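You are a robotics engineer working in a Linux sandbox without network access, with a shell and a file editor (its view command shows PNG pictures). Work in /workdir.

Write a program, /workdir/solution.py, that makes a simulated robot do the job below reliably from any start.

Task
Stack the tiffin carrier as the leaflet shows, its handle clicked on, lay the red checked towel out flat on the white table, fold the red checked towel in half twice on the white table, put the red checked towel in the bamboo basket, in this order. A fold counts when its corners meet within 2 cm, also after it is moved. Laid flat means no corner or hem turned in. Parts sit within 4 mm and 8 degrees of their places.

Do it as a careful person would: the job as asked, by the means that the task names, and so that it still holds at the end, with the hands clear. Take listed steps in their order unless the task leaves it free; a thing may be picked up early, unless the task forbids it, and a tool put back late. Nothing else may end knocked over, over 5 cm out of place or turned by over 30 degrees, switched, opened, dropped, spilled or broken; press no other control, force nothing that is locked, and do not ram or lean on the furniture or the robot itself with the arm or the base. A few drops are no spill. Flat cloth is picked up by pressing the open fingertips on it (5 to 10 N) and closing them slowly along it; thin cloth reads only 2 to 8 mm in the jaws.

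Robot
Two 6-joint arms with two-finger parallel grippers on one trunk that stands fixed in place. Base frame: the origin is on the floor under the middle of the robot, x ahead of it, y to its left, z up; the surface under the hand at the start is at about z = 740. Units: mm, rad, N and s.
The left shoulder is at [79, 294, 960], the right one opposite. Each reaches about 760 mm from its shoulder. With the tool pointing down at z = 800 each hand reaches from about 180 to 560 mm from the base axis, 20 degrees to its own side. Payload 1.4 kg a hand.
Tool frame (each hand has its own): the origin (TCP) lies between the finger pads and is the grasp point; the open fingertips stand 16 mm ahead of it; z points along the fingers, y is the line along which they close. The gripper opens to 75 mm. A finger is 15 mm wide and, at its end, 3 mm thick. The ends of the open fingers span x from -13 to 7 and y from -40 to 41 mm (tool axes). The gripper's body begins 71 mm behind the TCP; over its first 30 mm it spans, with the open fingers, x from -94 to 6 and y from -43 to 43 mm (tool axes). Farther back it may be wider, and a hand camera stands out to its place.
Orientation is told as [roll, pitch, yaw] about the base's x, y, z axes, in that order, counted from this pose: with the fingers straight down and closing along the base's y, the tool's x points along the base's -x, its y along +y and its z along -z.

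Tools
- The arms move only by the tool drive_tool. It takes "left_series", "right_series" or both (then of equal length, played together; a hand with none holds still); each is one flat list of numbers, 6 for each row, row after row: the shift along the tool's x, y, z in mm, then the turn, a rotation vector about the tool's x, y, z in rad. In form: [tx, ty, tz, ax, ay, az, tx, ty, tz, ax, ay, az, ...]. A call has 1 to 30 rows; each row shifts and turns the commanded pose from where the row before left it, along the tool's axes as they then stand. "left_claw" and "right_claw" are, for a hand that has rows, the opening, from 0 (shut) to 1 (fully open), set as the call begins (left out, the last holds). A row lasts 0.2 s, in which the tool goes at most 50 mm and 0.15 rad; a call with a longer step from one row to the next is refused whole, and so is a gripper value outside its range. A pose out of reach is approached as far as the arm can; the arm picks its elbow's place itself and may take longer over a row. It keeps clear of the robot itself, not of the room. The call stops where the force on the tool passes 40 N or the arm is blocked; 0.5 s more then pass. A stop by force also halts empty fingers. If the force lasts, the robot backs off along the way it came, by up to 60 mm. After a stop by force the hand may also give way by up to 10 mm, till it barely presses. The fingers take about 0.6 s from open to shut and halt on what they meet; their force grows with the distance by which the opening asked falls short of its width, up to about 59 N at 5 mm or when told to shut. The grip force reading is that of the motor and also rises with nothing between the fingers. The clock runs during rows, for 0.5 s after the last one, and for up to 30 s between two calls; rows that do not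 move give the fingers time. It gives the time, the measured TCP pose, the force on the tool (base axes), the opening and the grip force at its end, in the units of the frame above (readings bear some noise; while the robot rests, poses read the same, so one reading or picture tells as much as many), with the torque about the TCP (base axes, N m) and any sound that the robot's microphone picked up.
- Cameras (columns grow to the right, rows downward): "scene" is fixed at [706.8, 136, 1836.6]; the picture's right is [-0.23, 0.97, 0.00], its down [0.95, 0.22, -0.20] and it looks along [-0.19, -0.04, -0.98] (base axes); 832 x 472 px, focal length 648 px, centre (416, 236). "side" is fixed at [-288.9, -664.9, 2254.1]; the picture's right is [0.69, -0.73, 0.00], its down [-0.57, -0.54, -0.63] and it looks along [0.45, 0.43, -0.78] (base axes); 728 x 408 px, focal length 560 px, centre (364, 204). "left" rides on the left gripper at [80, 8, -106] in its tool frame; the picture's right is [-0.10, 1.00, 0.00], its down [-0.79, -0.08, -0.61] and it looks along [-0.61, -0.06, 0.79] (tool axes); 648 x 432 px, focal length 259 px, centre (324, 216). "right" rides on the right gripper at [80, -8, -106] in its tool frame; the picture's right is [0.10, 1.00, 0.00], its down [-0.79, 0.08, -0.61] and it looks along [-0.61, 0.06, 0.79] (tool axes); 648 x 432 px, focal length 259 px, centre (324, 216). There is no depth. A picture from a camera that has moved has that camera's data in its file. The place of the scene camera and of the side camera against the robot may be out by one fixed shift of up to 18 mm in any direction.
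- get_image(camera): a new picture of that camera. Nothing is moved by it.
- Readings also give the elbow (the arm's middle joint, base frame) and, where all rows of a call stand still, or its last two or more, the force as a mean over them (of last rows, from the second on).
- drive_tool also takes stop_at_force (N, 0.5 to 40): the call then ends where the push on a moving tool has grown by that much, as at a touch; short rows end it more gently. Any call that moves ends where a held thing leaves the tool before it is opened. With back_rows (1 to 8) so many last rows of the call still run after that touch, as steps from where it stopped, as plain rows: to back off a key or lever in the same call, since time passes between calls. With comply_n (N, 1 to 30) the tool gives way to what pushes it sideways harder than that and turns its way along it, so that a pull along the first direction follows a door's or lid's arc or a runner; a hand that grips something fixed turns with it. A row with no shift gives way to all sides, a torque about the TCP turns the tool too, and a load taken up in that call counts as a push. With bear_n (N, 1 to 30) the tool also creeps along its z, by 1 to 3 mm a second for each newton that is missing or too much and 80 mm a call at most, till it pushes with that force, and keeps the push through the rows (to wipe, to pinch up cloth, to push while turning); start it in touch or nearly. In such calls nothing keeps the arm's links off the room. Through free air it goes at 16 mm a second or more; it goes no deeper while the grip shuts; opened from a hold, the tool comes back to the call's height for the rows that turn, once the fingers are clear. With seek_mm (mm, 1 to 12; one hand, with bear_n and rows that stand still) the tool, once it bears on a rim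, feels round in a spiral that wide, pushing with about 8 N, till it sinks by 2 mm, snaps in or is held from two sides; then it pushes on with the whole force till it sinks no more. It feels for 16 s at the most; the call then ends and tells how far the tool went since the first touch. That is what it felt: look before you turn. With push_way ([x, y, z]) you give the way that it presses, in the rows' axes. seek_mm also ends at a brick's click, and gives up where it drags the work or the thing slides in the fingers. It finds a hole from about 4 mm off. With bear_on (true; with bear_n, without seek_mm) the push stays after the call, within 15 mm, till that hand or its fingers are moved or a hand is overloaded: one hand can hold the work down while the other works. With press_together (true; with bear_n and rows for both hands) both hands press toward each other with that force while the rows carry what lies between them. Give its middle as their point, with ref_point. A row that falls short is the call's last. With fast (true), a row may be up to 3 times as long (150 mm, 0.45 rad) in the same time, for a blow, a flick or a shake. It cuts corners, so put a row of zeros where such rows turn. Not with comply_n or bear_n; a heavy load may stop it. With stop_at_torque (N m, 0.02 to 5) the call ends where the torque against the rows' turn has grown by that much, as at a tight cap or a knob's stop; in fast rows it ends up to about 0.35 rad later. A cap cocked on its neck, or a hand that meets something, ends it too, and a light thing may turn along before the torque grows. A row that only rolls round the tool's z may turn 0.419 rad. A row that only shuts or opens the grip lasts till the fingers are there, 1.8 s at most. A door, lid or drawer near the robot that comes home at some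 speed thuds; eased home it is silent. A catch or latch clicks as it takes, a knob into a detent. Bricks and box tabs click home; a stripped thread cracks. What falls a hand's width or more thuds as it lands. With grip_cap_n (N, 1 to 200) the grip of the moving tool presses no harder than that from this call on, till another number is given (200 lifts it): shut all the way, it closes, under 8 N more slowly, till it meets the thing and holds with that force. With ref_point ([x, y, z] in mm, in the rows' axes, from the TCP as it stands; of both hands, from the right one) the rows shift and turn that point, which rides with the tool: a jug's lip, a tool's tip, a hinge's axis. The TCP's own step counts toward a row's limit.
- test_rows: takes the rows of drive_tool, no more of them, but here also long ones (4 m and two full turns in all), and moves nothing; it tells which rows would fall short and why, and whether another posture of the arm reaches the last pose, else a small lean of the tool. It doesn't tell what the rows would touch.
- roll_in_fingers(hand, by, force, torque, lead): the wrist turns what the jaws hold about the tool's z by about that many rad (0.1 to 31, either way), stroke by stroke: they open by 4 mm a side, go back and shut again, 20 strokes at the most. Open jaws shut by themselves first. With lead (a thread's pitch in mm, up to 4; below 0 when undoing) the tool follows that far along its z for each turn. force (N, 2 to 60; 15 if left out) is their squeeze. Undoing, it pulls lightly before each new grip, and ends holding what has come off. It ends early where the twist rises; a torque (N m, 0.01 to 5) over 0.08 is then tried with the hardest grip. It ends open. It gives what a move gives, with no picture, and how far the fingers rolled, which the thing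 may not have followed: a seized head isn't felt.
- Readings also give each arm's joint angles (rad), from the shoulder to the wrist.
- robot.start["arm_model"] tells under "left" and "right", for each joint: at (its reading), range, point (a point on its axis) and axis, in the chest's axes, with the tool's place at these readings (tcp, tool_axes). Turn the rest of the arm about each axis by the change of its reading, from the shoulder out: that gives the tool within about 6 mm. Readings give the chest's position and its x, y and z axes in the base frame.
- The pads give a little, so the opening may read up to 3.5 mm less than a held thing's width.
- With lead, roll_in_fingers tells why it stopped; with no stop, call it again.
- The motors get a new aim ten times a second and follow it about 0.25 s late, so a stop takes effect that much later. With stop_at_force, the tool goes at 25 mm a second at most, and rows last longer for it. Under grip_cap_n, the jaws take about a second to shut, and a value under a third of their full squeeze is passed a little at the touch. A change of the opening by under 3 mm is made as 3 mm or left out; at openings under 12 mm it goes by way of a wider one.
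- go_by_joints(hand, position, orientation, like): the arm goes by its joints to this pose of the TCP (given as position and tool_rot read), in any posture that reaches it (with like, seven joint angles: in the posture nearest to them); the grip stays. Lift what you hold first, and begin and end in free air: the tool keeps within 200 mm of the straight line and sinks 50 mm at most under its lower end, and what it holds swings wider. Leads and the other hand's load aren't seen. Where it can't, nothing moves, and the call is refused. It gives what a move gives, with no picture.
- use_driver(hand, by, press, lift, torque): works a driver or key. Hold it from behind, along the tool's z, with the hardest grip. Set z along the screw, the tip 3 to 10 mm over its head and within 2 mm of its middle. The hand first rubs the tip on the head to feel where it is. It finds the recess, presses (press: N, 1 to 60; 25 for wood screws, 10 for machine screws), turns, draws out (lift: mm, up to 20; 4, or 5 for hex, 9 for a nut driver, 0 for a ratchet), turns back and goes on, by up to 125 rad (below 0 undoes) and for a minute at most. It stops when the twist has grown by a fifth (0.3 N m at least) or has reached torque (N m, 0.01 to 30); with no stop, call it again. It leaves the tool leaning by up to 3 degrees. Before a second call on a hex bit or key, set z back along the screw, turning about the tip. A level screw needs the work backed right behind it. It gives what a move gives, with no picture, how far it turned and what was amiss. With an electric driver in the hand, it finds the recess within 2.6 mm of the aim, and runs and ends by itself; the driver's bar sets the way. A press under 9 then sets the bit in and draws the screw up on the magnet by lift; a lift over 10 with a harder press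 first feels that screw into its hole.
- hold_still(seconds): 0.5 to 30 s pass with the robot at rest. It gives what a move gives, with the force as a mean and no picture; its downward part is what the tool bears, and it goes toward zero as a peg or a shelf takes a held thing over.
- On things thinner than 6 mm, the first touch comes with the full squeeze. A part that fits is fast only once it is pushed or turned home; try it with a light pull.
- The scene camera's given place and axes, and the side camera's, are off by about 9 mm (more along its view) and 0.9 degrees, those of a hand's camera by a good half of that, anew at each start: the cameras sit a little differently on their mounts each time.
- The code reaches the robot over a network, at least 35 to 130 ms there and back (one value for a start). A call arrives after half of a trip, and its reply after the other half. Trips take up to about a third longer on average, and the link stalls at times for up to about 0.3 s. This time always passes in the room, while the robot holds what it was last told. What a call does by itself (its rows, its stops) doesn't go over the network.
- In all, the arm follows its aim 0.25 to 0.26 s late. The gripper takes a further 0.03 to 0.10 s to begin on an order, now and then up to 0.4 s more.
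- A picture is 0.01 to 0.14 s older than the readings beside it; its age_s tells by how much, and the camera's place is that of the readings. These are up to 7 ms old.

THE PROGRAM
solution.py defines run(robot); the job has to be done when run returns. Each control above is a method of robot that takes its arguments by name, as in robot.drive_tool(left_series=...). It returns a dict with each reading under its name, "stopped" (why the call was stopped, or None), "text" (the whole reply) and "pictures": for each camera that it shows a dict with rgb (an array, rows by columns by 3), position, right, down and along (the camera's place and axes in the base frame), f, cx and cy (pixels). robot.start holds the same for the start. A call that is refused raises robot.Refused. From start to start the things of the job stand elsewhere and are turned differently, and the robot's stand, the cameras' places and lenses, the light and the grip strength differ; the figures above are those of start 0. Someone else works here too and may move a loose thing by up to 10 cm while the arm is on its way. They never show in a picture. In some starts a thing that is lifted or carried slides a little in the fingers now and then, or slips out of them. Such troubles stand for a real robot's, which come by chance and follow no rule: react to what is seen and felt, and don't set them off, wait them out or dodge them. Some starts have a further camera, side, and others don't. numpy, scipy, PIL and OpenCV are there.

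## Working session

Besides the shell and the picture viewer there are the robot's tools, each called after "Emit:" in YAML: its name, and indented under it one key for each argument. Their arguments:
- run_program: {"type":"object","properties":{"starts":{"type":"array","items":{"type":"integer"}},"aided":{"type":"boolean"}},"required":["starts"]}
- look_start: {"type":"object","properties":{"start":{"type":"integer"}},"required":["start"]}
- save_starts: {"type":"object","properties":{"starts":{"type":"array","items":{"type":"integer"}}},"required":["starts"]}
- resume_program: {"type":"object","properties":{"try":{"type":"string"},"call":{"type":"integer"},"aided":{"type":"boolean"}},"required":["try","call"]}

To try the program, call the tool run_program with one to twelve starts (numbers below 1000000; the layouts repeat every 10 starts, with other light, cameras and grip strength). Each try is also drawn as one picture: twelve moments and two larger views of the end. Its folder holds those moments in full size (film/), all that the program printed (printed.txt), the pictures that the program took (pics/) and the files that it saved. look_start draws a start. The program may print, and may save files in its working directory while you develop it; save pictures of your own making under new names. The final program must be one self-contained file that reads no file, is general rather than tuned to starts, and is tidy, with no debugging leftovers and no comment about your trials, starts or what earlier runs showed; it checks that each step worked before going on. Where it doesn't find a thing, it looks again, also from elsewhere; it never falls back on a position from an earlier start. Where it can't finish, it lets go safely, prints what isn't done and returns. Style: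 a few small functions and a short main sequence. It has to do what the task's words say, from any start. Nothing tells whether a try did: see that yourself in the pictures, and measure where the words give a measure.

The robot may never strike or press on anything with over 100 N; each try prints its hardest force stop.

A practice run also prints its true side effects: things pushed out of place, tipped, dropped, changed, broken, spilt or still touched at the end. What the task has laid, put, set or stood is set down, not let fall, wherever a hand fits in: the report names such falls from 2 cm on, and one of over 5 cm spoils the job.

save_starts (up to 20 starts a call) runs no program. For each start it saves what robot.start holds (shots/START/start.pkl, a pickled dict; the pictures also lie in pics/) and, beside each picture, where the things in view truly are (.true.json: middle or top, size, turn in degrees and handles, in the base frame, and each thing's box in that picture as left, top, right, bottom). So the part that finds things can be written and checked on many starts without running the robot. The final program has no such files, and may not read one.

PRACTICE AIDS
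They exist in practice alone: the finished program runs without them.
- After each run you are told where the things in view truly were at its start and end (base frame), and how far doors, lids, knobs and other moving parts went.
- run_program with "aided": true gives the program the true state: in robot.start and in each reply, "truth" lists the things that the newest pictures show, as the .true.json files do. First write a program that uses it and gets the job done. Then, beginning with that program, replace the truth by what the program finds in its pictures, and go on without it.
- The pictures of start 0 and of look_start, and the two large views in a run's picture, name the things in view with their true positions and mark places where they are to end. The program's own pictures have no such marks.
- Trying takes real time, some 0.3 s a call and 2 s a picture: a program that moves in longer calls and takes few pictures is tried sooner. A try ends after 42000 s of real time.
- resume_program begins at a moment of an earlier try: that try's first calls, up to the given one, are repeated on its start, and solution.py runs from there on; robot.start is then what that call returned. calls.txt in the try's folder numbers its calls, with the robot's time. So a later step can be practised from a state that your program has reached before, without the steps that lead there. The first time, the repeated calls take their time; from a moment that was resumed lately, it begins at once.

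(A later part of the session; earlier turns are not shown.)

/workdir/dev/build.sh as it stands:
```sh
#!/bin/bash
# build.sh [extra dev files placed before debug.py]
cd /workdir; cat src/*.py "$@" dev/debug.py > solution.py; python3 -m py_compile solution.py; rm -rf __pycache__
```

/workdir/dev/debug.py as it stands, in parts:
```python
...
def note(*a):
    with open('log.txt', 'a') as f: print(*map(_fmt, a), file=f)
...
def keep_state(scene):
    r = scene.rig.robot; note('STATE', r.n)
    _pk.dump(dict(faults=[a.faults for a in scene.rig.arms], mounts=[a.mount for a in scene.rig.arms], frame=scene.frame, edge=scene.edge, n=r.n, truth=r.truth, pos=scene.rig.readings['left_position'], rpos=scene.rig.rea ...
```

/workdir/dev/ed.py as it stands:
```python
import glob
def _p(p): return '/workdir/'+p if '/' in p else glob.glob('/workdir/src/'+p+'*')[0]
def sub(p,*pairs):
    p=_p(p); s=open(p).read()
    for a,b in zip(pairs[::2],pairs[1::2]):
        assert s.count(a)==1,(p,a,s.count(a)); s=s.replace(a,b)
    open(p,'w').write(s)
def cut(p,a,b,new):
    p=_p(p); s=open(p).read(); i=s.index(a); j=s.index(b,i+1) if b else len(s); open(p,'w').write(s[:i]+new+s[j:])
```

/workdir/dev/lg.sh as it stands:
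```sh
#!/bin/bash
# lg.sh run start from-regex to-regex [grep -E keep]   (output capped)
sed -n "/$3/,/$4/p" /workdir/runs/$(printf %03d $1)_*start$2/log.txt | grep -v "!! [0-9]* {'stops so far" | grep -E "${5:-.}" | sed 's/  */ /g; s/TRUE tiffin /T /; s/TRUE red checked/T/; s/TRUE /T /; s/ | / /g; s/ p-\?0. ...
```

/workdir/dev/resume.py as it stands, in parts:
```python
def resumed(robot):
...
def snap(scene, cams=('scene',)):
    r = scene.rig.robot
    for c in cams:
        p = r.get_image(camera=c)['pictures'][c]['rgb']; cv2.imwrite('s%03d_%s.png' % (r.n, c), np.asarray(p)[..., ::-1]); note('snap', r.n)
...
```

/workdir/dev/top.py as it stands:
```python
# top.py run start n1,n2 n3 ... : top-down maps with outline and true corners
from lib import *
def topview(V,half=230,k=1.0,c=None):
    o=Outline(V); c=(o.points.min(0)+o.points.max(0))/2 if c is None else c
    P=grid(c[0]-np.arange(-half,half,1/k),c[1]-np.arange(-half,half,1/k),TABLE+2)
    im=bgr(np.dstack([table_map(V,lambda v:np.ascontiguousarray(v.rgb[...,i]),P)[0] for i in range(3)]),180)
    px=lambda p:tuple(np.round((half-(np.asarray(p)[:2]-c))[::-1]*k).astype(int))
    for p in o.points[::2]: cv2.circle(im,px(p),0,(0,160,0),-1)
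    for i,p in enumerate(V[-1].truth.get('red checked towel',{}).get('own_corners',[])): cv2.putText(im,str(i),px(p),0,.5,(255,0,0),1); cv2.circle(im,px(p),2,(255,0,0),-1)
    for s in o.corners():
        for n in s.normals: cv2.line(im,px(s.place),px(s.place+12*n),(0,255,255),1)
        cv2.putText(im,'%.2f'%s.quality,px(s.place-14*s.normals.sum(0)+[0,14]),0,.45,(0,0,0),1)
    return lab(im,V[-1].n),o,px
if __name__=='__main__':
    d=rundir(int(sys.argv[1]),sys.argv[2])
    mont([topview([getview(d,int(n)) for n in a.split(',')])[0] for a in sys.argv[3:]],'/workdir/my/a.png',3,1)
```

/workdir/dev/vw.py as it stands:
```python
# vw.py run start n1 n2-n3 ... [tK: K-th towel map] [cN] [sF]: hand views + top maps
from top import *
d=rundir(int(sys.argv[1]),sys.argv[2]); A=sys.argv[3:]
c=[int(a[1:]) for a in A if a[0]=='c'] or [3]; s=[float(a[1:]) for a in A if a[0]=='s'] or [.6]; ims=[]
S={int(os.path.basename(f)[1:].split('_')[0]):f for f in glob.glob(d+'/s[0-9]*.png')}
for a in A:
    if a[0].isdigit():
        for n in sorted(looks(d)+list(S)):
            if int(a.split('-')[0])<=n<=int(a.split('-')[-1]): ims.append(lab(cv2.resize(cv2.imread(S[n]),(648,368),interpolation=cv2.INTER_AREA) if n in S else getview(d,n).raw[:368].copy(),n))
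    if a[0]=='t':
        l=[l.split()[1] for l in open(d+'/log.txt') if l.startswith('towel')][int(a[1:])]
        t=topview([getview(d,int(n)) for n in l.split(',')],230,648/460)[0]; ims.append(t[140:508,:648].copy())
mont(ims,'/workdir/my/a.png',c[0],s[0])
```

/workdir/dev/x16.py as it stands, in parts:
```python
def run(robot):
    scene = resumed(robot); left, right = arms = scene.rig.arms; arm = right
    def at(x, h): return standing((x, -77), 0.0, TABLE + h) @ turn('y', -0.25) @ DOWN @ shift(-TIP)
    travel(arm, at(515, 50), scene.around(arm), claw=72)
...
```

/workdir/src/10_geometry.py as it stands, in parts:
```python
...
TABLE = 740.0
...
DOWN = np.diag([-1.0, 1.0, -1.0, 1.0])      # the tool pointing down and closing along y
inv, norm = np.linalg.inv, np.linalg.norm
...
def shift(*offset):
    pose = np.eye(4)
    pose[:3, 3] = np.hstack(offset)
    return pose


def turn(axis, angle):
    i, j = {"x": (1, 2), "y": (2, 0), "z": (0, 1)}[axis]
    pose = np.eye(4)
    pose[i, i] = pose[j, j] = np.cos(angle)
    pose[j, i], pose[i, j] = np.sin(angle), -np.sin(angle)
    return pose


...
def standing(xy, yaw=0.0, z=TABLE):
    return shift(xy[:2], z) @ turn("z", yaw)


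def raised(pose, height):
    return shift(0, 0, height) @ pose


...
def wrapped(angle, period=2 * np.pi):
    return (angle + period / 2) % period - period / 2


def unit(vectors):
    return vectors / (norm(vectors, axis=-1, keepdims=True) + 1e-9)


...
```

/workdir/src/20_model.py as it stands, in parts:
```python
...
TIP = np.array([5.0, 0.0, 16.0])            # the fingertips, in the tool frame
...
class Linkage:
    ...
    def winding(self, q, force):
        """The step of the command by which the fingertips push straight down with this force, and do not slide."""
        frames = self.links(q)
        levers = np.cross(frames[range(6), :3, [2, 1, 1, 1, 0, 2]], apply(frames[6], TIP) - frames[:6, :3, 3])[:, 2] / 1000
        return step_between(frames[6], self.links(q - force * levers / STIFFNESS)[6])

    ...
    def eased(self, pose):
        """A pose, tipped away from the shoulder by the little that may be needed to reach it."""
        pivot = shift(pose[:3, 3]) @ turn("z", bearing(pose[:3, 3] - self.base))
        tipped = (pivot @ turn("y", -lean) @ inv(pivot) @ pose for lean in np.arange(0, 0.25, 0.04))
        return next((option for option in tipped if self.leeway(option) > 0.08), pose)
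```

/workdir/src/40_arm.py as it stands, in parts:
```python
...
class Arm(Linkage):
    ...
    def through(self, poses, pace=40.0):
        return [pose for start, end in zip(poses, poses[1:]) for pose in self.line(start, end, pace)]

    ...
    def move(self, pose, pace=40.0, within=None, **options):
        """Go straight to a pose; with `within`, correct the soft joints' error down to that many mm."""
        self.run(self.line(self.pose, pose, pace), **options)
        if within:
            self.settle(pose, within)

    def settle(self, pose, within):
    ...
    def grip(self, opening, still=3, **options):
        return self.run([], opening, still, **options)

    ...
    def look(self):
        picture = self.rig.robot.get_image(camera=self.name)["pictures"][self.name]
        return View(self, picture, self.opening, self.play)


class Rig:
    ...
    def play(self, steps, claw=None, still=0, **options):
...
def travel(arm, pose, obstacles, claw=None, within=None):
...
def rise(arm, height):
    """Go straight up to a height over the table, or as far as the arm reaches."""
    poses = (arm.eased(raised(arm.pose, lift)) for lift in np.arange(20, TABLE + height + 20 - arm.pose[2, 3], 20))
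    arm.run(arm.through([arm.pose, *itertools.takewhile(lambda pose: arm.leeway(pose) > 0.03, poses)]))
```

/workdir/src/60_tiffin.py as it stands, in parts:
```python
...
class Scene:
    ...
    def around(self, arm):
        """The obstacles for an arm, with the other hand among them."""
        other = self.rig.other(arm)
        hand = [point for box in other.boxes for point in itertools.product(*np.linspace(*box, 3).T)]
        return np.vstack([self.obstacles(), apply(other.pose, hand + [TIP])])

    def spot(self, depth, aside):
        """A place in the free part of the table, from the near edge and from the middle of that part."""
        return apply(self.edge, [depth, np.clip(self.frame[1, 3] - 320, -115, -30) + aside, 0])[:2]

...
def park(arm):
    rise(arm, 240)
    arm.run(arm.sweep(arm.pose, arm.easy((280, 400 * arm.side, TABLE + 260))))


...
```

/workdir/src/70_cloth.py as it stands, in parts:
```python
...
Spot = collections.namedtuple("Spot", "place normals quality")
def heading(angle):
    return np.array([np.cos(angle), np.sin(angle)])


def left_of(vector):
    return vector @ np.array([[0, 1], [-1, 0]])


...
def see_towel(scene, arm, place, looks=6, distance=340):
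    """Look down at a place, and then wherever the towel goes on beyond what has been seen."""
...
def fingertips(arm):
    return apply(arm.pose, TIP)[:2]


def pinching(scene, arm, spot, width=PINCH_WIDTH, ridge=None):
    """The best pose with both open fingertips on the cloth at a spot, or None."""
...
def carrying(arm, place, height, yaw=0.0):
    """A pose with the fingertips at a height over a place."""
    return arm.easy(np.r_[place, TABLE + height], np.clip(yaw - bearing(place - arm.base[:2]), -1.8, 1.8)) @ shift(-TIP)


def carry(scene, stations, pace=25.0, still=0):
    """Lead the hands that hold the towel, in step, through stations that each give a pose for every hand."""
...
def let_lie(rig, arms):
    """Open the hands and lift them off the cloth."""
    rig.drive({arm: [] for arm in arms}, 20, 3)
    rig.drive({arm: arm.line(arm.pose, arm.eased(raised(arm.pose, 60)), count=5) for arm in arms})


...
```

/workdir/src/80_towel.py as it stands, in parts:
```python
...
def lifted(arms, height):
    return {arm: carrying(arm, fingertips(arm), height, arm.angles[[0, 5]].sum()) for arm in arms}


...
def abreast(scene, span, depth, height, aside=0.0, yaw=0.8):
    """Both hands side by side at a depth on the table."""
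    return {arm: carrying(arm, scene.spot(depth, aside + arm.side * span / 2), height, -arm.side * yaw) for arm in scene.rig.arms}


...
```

```bash
cd /workdir/dev; CAP=3000 ./lg.sh 32 29 "resumed" "real" | sed 's/ F \[.*\]//' | grep -v look; python3 vw.py 32 29 526-560 s0.6 c4
```

```text
resumed 525 <423.6 250.6 y89.0> <326.0 0.0 y-0.0> [4.6,0.6]
 . 526 r t680 n5 <514.9 -73.7 790.0 y0.4 p-14.0 r0.1> op 71.70
 . 527 r t681 n2 <515.3 -75.0 755.3 y0.3 p-14.8 r0.2> op 71.70
 . 528 r t682 n3 <514.8 -78.4 745.2 y-0.1 p-14.4 r-0.3> op 71.70
 . 530 r t683 n4 <513.8 -78.6 741.5 y-0.4 p-13.9 r-0.1> op 71.70
 T towel ([[379,90,741],[398,47,741],[375,-249,747],[365,-244,748]],0.5,760)
 . 531 r t689 n2 <514.2 -78.0 741.2 y-0.4 p-14.0 r0.0> op 4.20
 T towel ([[409,80,741],[418,34,741],[403,-240,747],[392,-235,749]],0.44,774)
 . 532 r t690 n4 <514.9 -77.8 742.7 y-0.4 p-14.1 r0.1> op 4.20
 T towel ([[409,80,741],[418,34,741],[403,-240,747],[392,-235,749]],0.44,775)
 . 534 r t692 n3 <513.0 -79.2 755.0 y-0.3 p-13.6 r-0.3> op 4.20
 T towel ([[409,80,741],[418,34,741],[403,-240,747],[393,-235,749]],0.44,785)
STATE 535
 . 536 r t693 n1 <513.9 -79.5 756.8 y-0.0 p-13.7 r-0.5> op 45.60
 T towel ([[409,80,741],[418,34,741],[402,-241,747],[392,-236,749]],0.44,781)
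 . 538 r t695 n5 <460.0 -78.0 762.5 y0.3 p-14.7 r-0.3> op 45.60
 . 539 r t696 n3 <460.1 -76.2 752.6 y-0.2 p-14.9 r0.4> op 45.60
 . 540 r t697 n1 <456.9 -77.6 744.3 y-0.1 p-14.1 r-0.0> op 45.60
 . 541 r t697 n1 <457.6 -77.0 745.3 y-0.1 p-14.2 r0.0> op 45.60
 . 543 r t699 n2 <458.0 -76.9 745.4 y-0.2 p-14.3 r0.0> op 2.70
 T towel ([[402,68,741],[415,24,741],[402,-241,747],[390,-222,746]],0.42,784)
STATE 544
 . 545 r t700 n4 <454.4 -74.0 829.3 y3.9 p0.0 r-0.4> op 2.70
 T towel ([[368,5,741],[392,-35,741],[400,-192,747],[389,-172,744]],0.28,862)
 T towel ([[368,5,741],[392,-35,741],[400,-192,747],[389,-172,743]],0.28,862)
 . 547 r t702 n8 <456.8 -76.7 925.5 y6.5 p-6.8 r2.9> op 2.70
 T towel ([[390,-75,783],[385,-102,805],[425,-100,757],[412,-111,781]],08,960)
 T towel ([[390,-76,783],[386,-104,805],[425,-103,757],[412,-113,781]],08,960)
 . 549 r t707 n20 <461.8 -263.0 757.7 y0.4 p-0.6 r0.5> op 2.70
 T towel ([[369,-138,745],[384,-185,741],[418,-125,745],[410,-186,741]],0.23,791)
 . 551 r t709 n3 <461.6 -263.1 757.4 y0.4 p-0.6 r0.5> op 19.80
 T towel ([[369,-137,745],[384,-185,741],[418,-125,745],[410,-186,741]],0.24,790)
 . 552 r t710 n5 <457.9 -263.8 809.9 y0.4 p0.2 r0.5> op 19.80
 T towel ([[369,-136,745],[384,-185,741],[418,-125,745],[410,-186,741]],0.26,788)
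 . 554 r t712 n4 <429.5 -196.8 942.7 y14.2 p-2.7 r0.1> op 0.00
towel 555 ([377.7,-131.2] 0.76) ([538.5,-280.1] 0.00)
STATE 555
real 178.56
```

View /workdir/my/a.png

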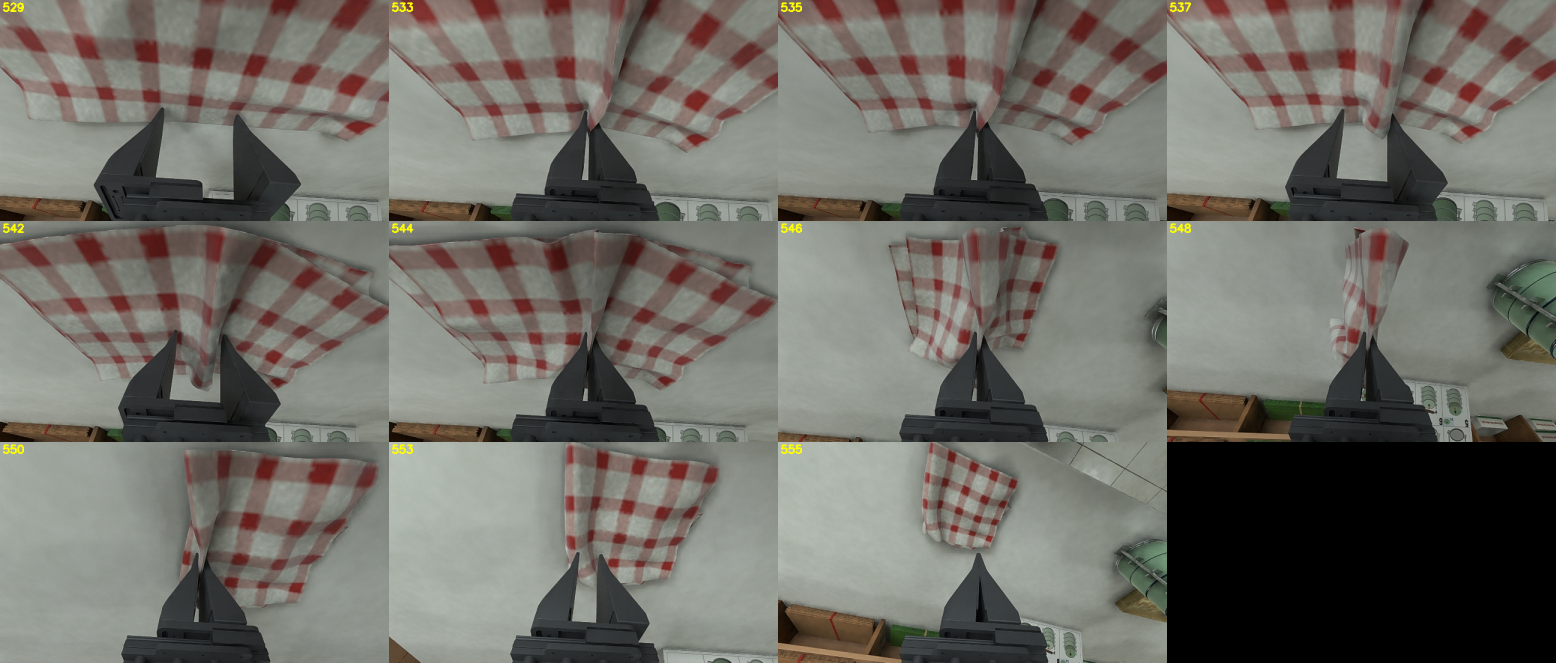

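```bash
cd /workdir/dev
cat > x17.py <<'E'
def run(robot):
    scene = resumed(robot); left, right = arms = scene.rig.arms; arm = right
    span = norm(fingertips(left) - fingertips(right))
    carry(scene, [lifted(arms, 60), abreast(scene, span, 170, 190, -20, 1.3), abreast(scene, span, -45, 190, -20, 1.3)], still=2)
    carry(scene, [abreast(scene, span, -45, 80, -20, 1.3)]); right.look()
    carry(scene, [abreast(scene, span, 30, 50, -20, 1.3), abreast(scene, span, 120, 20, -20, 1.3), abreast(scene, span, 180, 8, -20, 1.3)], pace=15); right.look()
    let_lie(scene.rig, arms)
    park(left); o = see_towel(scene, right, scene.spot(120, 0)); keep_state(scene)
    p = (o.points.min(0) + o.points.max(0)) / 2; k = o.points[abs(o.points[:, 1] - p[1]) < 30, 0].max() - 18
    def at(x, h): return standing((x, p[1]), 0.0, TABLE + h) @ DOWN @ shift(-TIP)
    travel(arm, at(k, 50), scene.around(arm), claw=72)
    arm.move(at(k, 14), pace=20, within=4); arm.move(at(k, 5), pace=5, within=2)
    step = arm.winding(arm.angles, 1.7); arm.rig.play({arm: [step] * 4}); arm.grip(0, 1); arm.rig.play({arm: [-step] * 4}); arm.look(); keep_state(scene)
    x = k
    for nx in np.linspace(k, p[0] + 3, 4)[1:]:
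        arm.move(at(x, 30), pace=10); arm.grip(16, 1)
        arm.run(arm.through([arm.pose, at(x, 14), at(nx, 10)], 10)); arm.settle(at(nx, 10), 3); arm.grip(0, 1); arm.look(); x = nx
    keep_state(scene)
    carry(scene, [lifted([arm], 90), lifted([arm], 180)], still=1); arm.look()
    carry(scene, [{arm: carrying(arm, scene.spot(-45, -80), h, np.pi / 2)} for h in (180, 80)]); arm.look()
    carry(scene, [{arm: carrying(arm, scene.spot(d, -80), h, np.pi / 2)} for d, h in ((30, 50), (120, 22), (175, 12))], pace=15); arm.look()
    let_lie(scene.rig, [arm]); arm.look()
    o = see_towel(scene, right, scene.spot(100, -80), looks=1); keep_state(scene)
E
./build.sh dev/resume.py dev/x17.py
```

```text
(no output)
```

Emit:
resume_program:
  try: "031_start29"
  call: 505
  aided: true

```text
start 29: the program ran to its end; ended at 678 s after 15 calls; force stops 0; side effects: none; picture: runs/033_start29/film.png
truly, at the start (base frame, mm): tiffin frame middle [420.0, 250.0, 831.0], turned -90.0 degrees; rice tier middle [441.0, -83.0, 766.0], turned 21.0 degrees; rendang tier middle [404.0, 87.0, 766.0], turned 93.0 degrees; green bean tier middle [560.0, 250.0, 766.0], turned -90.0 degrees; tiffin lid middle [610.0, -94.0, 753.0], turned -95.0 degrees; tiffin handle middle [571.0, 71.0, 749.0], turned -92.0 degrees; red checked towel middle [569.0, -303.0, 762.0], its own corners [[670.0, -248.0, 750.0], [600.0, -325.0, 741.0], [478.0, -380.0, 741.0], [575.0, -252.0, 776.0]], 21% lying open; white table top [737.0, 240.0, 740.0], turned -90.0 degrees; towel basket top [465.0, 463.0, 744.0], turned -88.0 degrees; bamboo basket middle [465.0, 463.0, 757.0], turned -88.0 degrees
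truly, at the end (base frame, mm): tiffin frame middle [419.0, 250.0, 831.0], turned -90.0 degrees; rice tier middle [419.0, 250.0, 770.0], turned -90.0 degrees; rendang tier middle [418.0, 249.0, 816.0], turned -91.0 degrees; green bean tier middle [418.0, 251.0, 862.0], turned -90.0 degrees; tiffin lid middle [420.0, 251.0, 895.0], turned -82.0 degrees; tiffin handle middle [419.0, 250.0, 923.0], turned -90.0 degrees; red checked towel middle [428.0, -83.0, 742.0], its own corners [[355.0, 85.0, 743.0], [350.0, 78.0, 744.0], [354.0, -250.0, 746.0], [351.0, -249.0, 748.0]], 50% lying open; white table top [737.0, 240.0, 740.0], turned -90.0 degrees; towel basket top [465.0, 463.0, 744.0], turned -88.0 degrees; bamboo basket middle [465.0, 463.0, 757.0], turned -88.0 degrees
^^^^^^^^^^^^^^^^^^^^^^^^^^^^^^^^^^^^^^^^^^^^
  File "solution.py", line 610, in travel
    raise Trouble(f"the {arm.name} hand finds no free way")
<run_path>.Trouble: the right hand finds no free way
```

```bash
cd /workdir/dev; cat > lk.sh <<'E'
#!/bin/bash
# lk.sh run start [from]: for each look: last pose, opening, truth
sed -n "/${3:-resumed\|STATE}/,\$p" /workdir/runs/$(printf %03d $1)_*start$2/log.txt | awk '/TRUE red/{t=$5; next} /^ +\. /{p=$4 " " $6 " " $7 " " $8 " op" $(NF); next} /^ +look/{if(t!=u||p!=q)print $2, p, (t==u?"":t); u=t; q=p; next} /^ +(File|~|\^)/{next} {print}' | sed 's/\.[0-9]\([], ]\)\([^(]\)/\1\2/g' | cut -c1-${W:-170} | head -c ${CAP:-4000}
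E
chmod +x lk.sh; ./lk.sh 33 29; python3 vw.py 33 29 t0 522-580 s0.6 c4
```

```text
resumed 505 <423 250 740 | y89 p0 r0.0> <326 0 740 | y-0 p0 r0.0> [4,0.6]
508 t661 <280 -233 821 op2.10 ([[269,97,700],[300,69,680],[284,-242,674],[269,-238,670]],0.11,845)
510 t665 <501 -235 748 op2.10 ([[356,85,742],[350,78,744],[355,-249,746],[352,-249,748]],0.48,768)
516 t676 <410 -85 941 op0.00 ([[355,85,743],[350,78,744],[354,-250,746],[351,-249,748]],0,763)
518 t677 <357 -155 945 op0.00 
520 t678 <451 -17 932 op0.00 
towel 516,518,520 ([363,-246] 0.76) ([357,88] 0.71) ([520,-247] 0.10) ([520,89] 0.06)
STATE 520
Traceback (most recent call last):
<run_path>.Trouble: the right hand finds no free way

real 92.42
```

View /workdir/my/a.png

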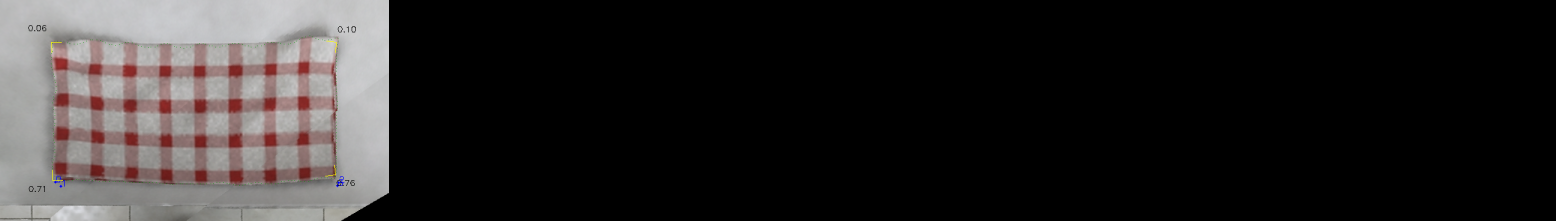

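```bash
cd /workdir/dev
python3 - <<'E'
from ed import *
cut('dev/x17.py','    span = ','    def at(','    p = np.array([437., -80]); k = 497\n')
sub('dev/x17.py','TABLE + h) @ DOWN',"TABLE + h) @ turn('y', -0.25) @ DOWN")
E
./build.sh dev/resume.py dev/x17.py
```

```text
(no output)
```

Emit:
resume_program:
  try: "033_start29"
  call: 520
  aided: true

```text
start 29: the program ran to its end; ended at 724 s after 33 calls; force stops 0; side effects: none; picture: runs/034_start29/film.png
truly, at the start (base frame, mm): tiffin frame middle [420.0, 250.0, 831.0], turned -90.0 degrees; rice tier middle [441.0, -83.0, 766.0], turned 21.0 degrees; rendang tier middle [404.0, 87.0, 766.0], turned 93.0 degrees; green bean tier middle [560.0, 250.0, 766.0], turned -90.0 degrees; tiffin lid middle [610.0, -94.0, 753.0], turned -95.0 degrees; tiffin handle middle [571.0, 71.0, 749.0], turned -92.0 degrees; red checked towel middle [569.0, -303.0, 762.0], its own corners [[670.0, -248.0, 750.0], [600.0, -325.0, 741.0], [478.0, -380.0, 741.0], [575.0, -252.0, 776.0]], 21% lying open; white table top [737.0, 240.0, 740.0], turned -90.0 degrees; towel basket top [465.0, 463.0, 744.0], turned -88.0 degrees; bamboo basket middle [465.0, 463.0, 757.0], turned -88.0 degrees
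truly, at the end (base frame, mm): tiffin frame middle [419.0, 250.0, 831.0], turned -90.0 degrees; rice tier middle [419.0, 250.0, 770.0], turned -90.0 degrees; rendang tier middle [418.0, 249.0, 816.0], turned -91.0 degrees; green bean tier middle [418.0, 251.0, 862.0], turned -90.0 degrees; tiffin lid middle [420.0, 251.0, 895.0], turned -82.0 degrees; tiffin handle middle [419.0, 250.0, 923.0], turned -90.0 degrees; red checked towel middle [441.0, -148.0, 744.0], its own corners [[355.0, -221.0, 747.0], [354.0, -223.0, 746.0], [356.0, -218.0, 742.0], [358.0, -211.0, 741.0]], 26% lying open; white table top [737.0, 240.0, 740.0], turned -90.0 degrees; towel basket top [465.0, 463.0, 744.0], turned -88.0 degrees; bamboo basket middle [465.0, 463.0, 757.0], turned -88.0 degrees
```

```bash
cd /workdir/dev; ./lk.sh 34 29; python3 vw.py 34 29 522-580 t0 s0.6 c4
```

```text
resumed 520 <423 250 740 | y89 p0 r0.0> <326 0 740 | y-0 p0 r0.0> [4,0.6]
527 t690 <495 -80 743 op3.90 ([[385,78,743],[378,73,744],[384,-243,746],[381,-243,748]],0.45,765)
STATE 527
532 t694 <480 -81 750 op3.30 ([[390,76,743],[383,72,744],[387,-243,745],[384,-243,747]],0.44,783)
537 t703 <458 -79 750 op3.90 ([[392,75,743],[384,71,744],[389,-239,745],[386,-239,747]],0.43,789)
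542 t708 <439 -80 750 op3.60 ([[393,70,743],[385,66,744],[390,-227,745],[387,-227,746]],0,797)
STATE 542
544 t710 <440 -77 918 op3.30 ([[367,-81,776],[373,-99,775],[385,-109,769],[390,-113,771]],07,954)
546 t714 <281 -151 824 op3.30 ([[262,-225,685],[278,-224,684],[299,-211,677],[306,-196,679]],08,858)
548 t718 <495 -142 755 op3.30 ([[353,-222,748],[354,-224,746],[355,-218,742],[358,-211,741]],0.22,788)
551 t722 <496 -145 804 op20.40 ([[355,-221,747],[354,-223,746],[356,-218,742],[358,-211,741]],0.26,762)
553 t724 <399 -151 945 op0.00 
towel 553 ([373,-54] 0.18) ([531,-235] 0.14)
STATE 553
real 266.76
```

View /workdir/my/a.png

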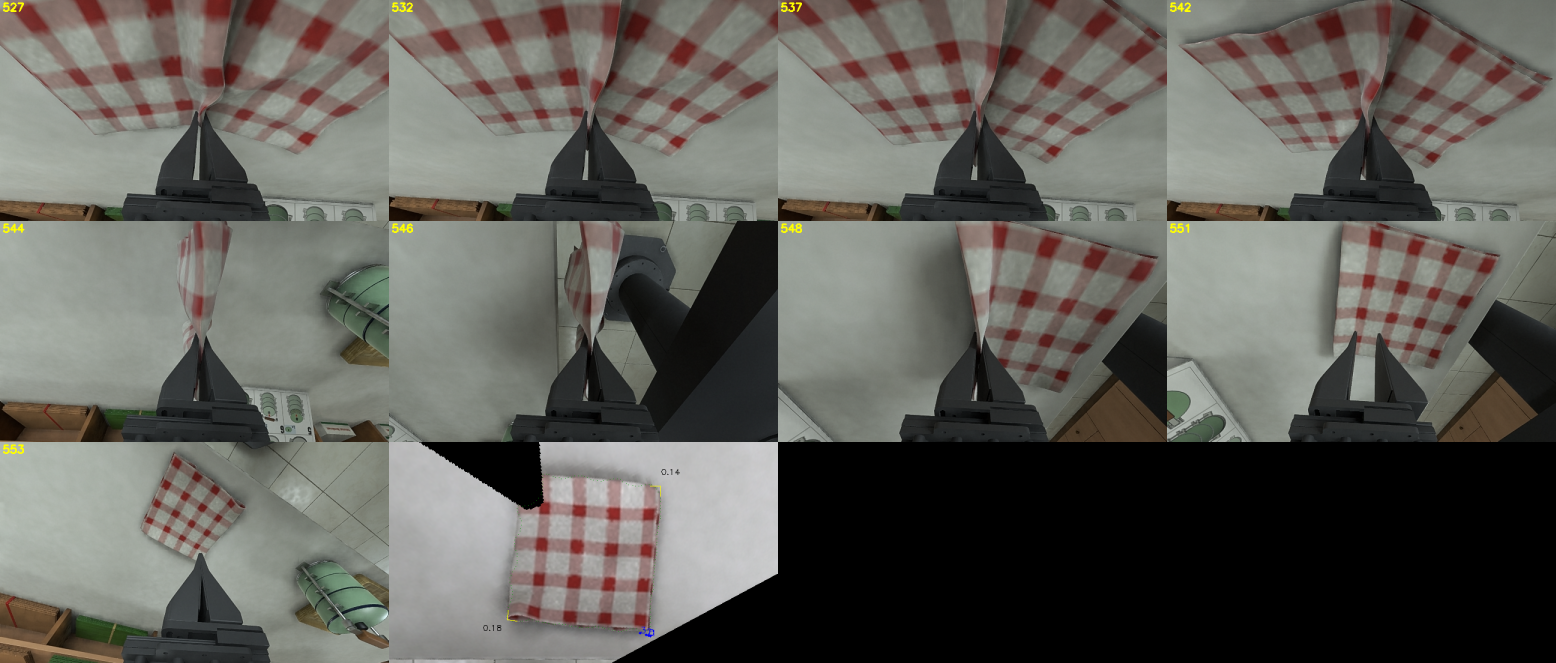

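```bash
cd /workdir/dev
cat > x18.py <<'E'
def run(robot):
    scene = resumed(robot); left, right = arms = scene.rig.arms; arm = right
    carry(scene, [lifted([arm], 90), lifted([arm], 180)], still=1)
    carry(scene, [{arm: carrying(arm, scene.spot(-45, 0), h, np.pi / 2)} for h in (180, 80)])
    carry(scene, [{arm: carrying(arm, scene.spot(d, 0), h, np.pi / 2)} for d, h in ((30, 50), (120, 22), (175, 12))], pace=15)
    let_lie(scene.rig, [arm]); park(right); arm = left
    o = see_towel(scene, left, scene.spot(110, 0), looks=1); keep_state(scene)
    m = o.points.mean(0); far = o.points[(abs(o.points[:, 1] - m[1]) < 55) & (o.points[:, 0] > m[0])]
    n = left_of(unit(far[far[:, 1].argmax()] - far[far[:, 1].argmin()])); k = m - n * ((m - far.mean(0)) @ n)
    pose = pinching(scene, arm, Spot(k - 11 * n, n[None], 0), 50); note(k, n, pose)
    travel(arm, arm.eased(raised(pose, 50)), scene.around(arm), claw=50)
    arm.move(raised(pose, 18), pace=20, within=4); arm.move(raised(pose, 7), pace=5, within=2); arm.look()
    step = arm.winding(arm.angles, 1.5); arm.rig.play({arm: [step] * 4})
    side = np.array([0, 1., 0, 0, 0, 0]) * np.sign(arm.pose[:2, 1] @ n)
    for op in (38, 26, 14, 0): arm.rig.play({arm: [6.5 * side]}, op); arm.look()
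    arm.rig.play({arm: [-step] * 4}); keep_state(scene)
    carry(scene, [lifted([arm], 90), lifted([arm], 200)], still=1); arm.look()
    B = robot.truth['bamboo basket']; b = np.array(B['centre'][:2]) + scene.gauge; yaw = wrapped(np.radians(B['yaw']), np.pi / 2); u = heading(yaw)
    carry(scene, [{arm: carrying(arm, p, h, y)} for p, h, y in ((np.array([440., 40]), 380, -0.9), (np.array([500., 250]), 380, 0), (b - 40 * u, 380, yaw + 1.2), (b - 145 * u, 300, yaw + 1.57))], still=2); snap(scene)
    carry(scene, [{arm: carrying(arm, b - 145 * u, 150, yaw + 1.57)}]); arm.look(); snap(scene)
    carry(scene, [{arm: carrying(arm, b + d * u, h, yaw + 1.57)} for d, h in ((-80, 130), (-20, 80))], pace=15); arm.look(); snap(scene)
    carry(scene, [{arm: carrying(arm, b + d * u, h, yaw + 1.57)} for d, h in ((30, 40), (58, 17))], pace=15); arm.look()
    let_lie(scene.rig, [arm]); rise(arm, 200); arm.look(); keep_state(scene)
E
./build.sh dev/resume.py dev/x18.py
```

```text
(no output)
```

Emit:
resume_program:
  try: "034_start29"
  call: 542
  aided: true

```text
start 29: the program ran to its end; ended at 767 s after 40 calls; force stops 0; side effects: none; picture: runs/035_start29/film.png
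truly, at the start (base frame, mm): tiffin frame middle [420.0, 250.0, 831.0], turned -90.0 degrees; rice tier middle [441.0, -83.0, 766.0], turned 21.0 degrees; rendang tier middle [404.0, 87.0, 766.0], turned 93.0 degrees; green bean tier middle [560.0, 250.0, 766.0], turned -90.0 degrees; tiffin lid middle [610.0, -94.0, 753.0], turned -95.0 degrees; tiffin handle middle [571.0, 71.0, 749.0], turned -92.0 degrees; red checked towel middle [569.0, -303.0, 762.0], its own corners [[670.0, -248.0, 750.0], [600.0, -325.0, 741.0], [478.0, -380.0, 741.0], [575.0, -252.0, 776.0]], 21% lying open; white table top [737.0, 240.0, 740.0], turned -90.0 degrees; towel basket top [465.0, 463.0, 744.0], turned -88.0 degrees; bamboo basket middle [465.0, 463.0, 757.0], turned -88.0 degrees
truly, at the end (base frame, mm): tiffin frame middle [419.0, 250.0, 831.0], turned -90.0 degrees; rice tier middle [419.0, 250.0, 770.0], turned -90.0 degrees; rendang tier middle [418.0, 249.0, 816.0], turned -91.0 degrees; green bean tier middle [418.0, 251.0, 862.0], turned -90.0 degrees; tiffin lid middle [420.0, 251.0, 895.0], turned -82.0 degrees; tiffin handle middle [419.0, 250.0, 923.0], turned -90.0 degrees; red checked towel middle [464.0, 449.0, 751.0], its own corners [[375.0, 484.0, 745.0], [360.0, 484.0, 745.0], [360.0, 491.0, 751.0], [359.0, 492.0, 756.0]], 25% lying open; towel basket top [465.0, 463.0, 744.0], turned -88.0 degrees; bamboo basket middle [465.0, 463.0, 757.0], turned -88.0 degrees
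```

```bash
cd /workdir/dev; ./lk.sh 35 29; python3 vw.py 35 29 543-600 s0.48 c5
```

```text
resumed 542 <423 250 740 | y89 p0 r0.0> <326 0 740 | y-0 p0 r0.0> [4,0.6]
551 t731 <382 -26 935 op0.00 ([[355,-141,747],[354,-144,746],[356,-139,742],[358,-131,741]],0.26,763)
towel 551 ([363,-143] 0.84) ([547,-19] 0.00) ([511,13] 0.00)
STATE 551
[540,-60] [-1,-0] <519 -57 756 | y-82 p-32 r-0.0>
555 t735 <518 -61 746 op50.40 
558 t738 <514 -60 741 op38.40 ([[358,-141,747],[356,-144,746],[358,-139,742],[361,-131,741]],0.26,763)
560 t739 <510 -61 742 op25.80 ([[362,-141,747],[361,-144,746],[363,-139,742],[365,-131,741]],0.25,767)
562 t740 <510 -62 742 op14.40 ([[363,-142,747],[361,-144,746],[363,-139,742],[365,-132,741]],0.25,774)
564 t741 <506 -62 742 op3.30 ([[364,-145,748],[359,-147,747],[361,-142,742],[363,-134,741]],0.24,777)
STATE 565
567 t745 <497 -64 933 op3.00 ([[490,-127,766],[503,-111,765],[511,-109,763],[519,-98,761]],07,954)
snap 570
572 t756 <324 459 893 op3.00 ([[341,484,753],[309,456,720],[301,457,716],[291,450,716]],0,927)
snap 573
575 t759 <445 462 817 op3.00 ([[331,483,743],[313,471,730],[308,475,730],[300,471,733]],0,849)
snap 576
578 t762 <528 470 766 op3.00 ([[376,484,745],[362,484,745],[361,491,751],[358,492,756]],0.23,800)
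582 t766 <531 467 931 op20.10 ([[375,484,745],[360,484,745],[360,491,751],[359,492,756]],0.25,781)
STATE 582
real 320.43
```

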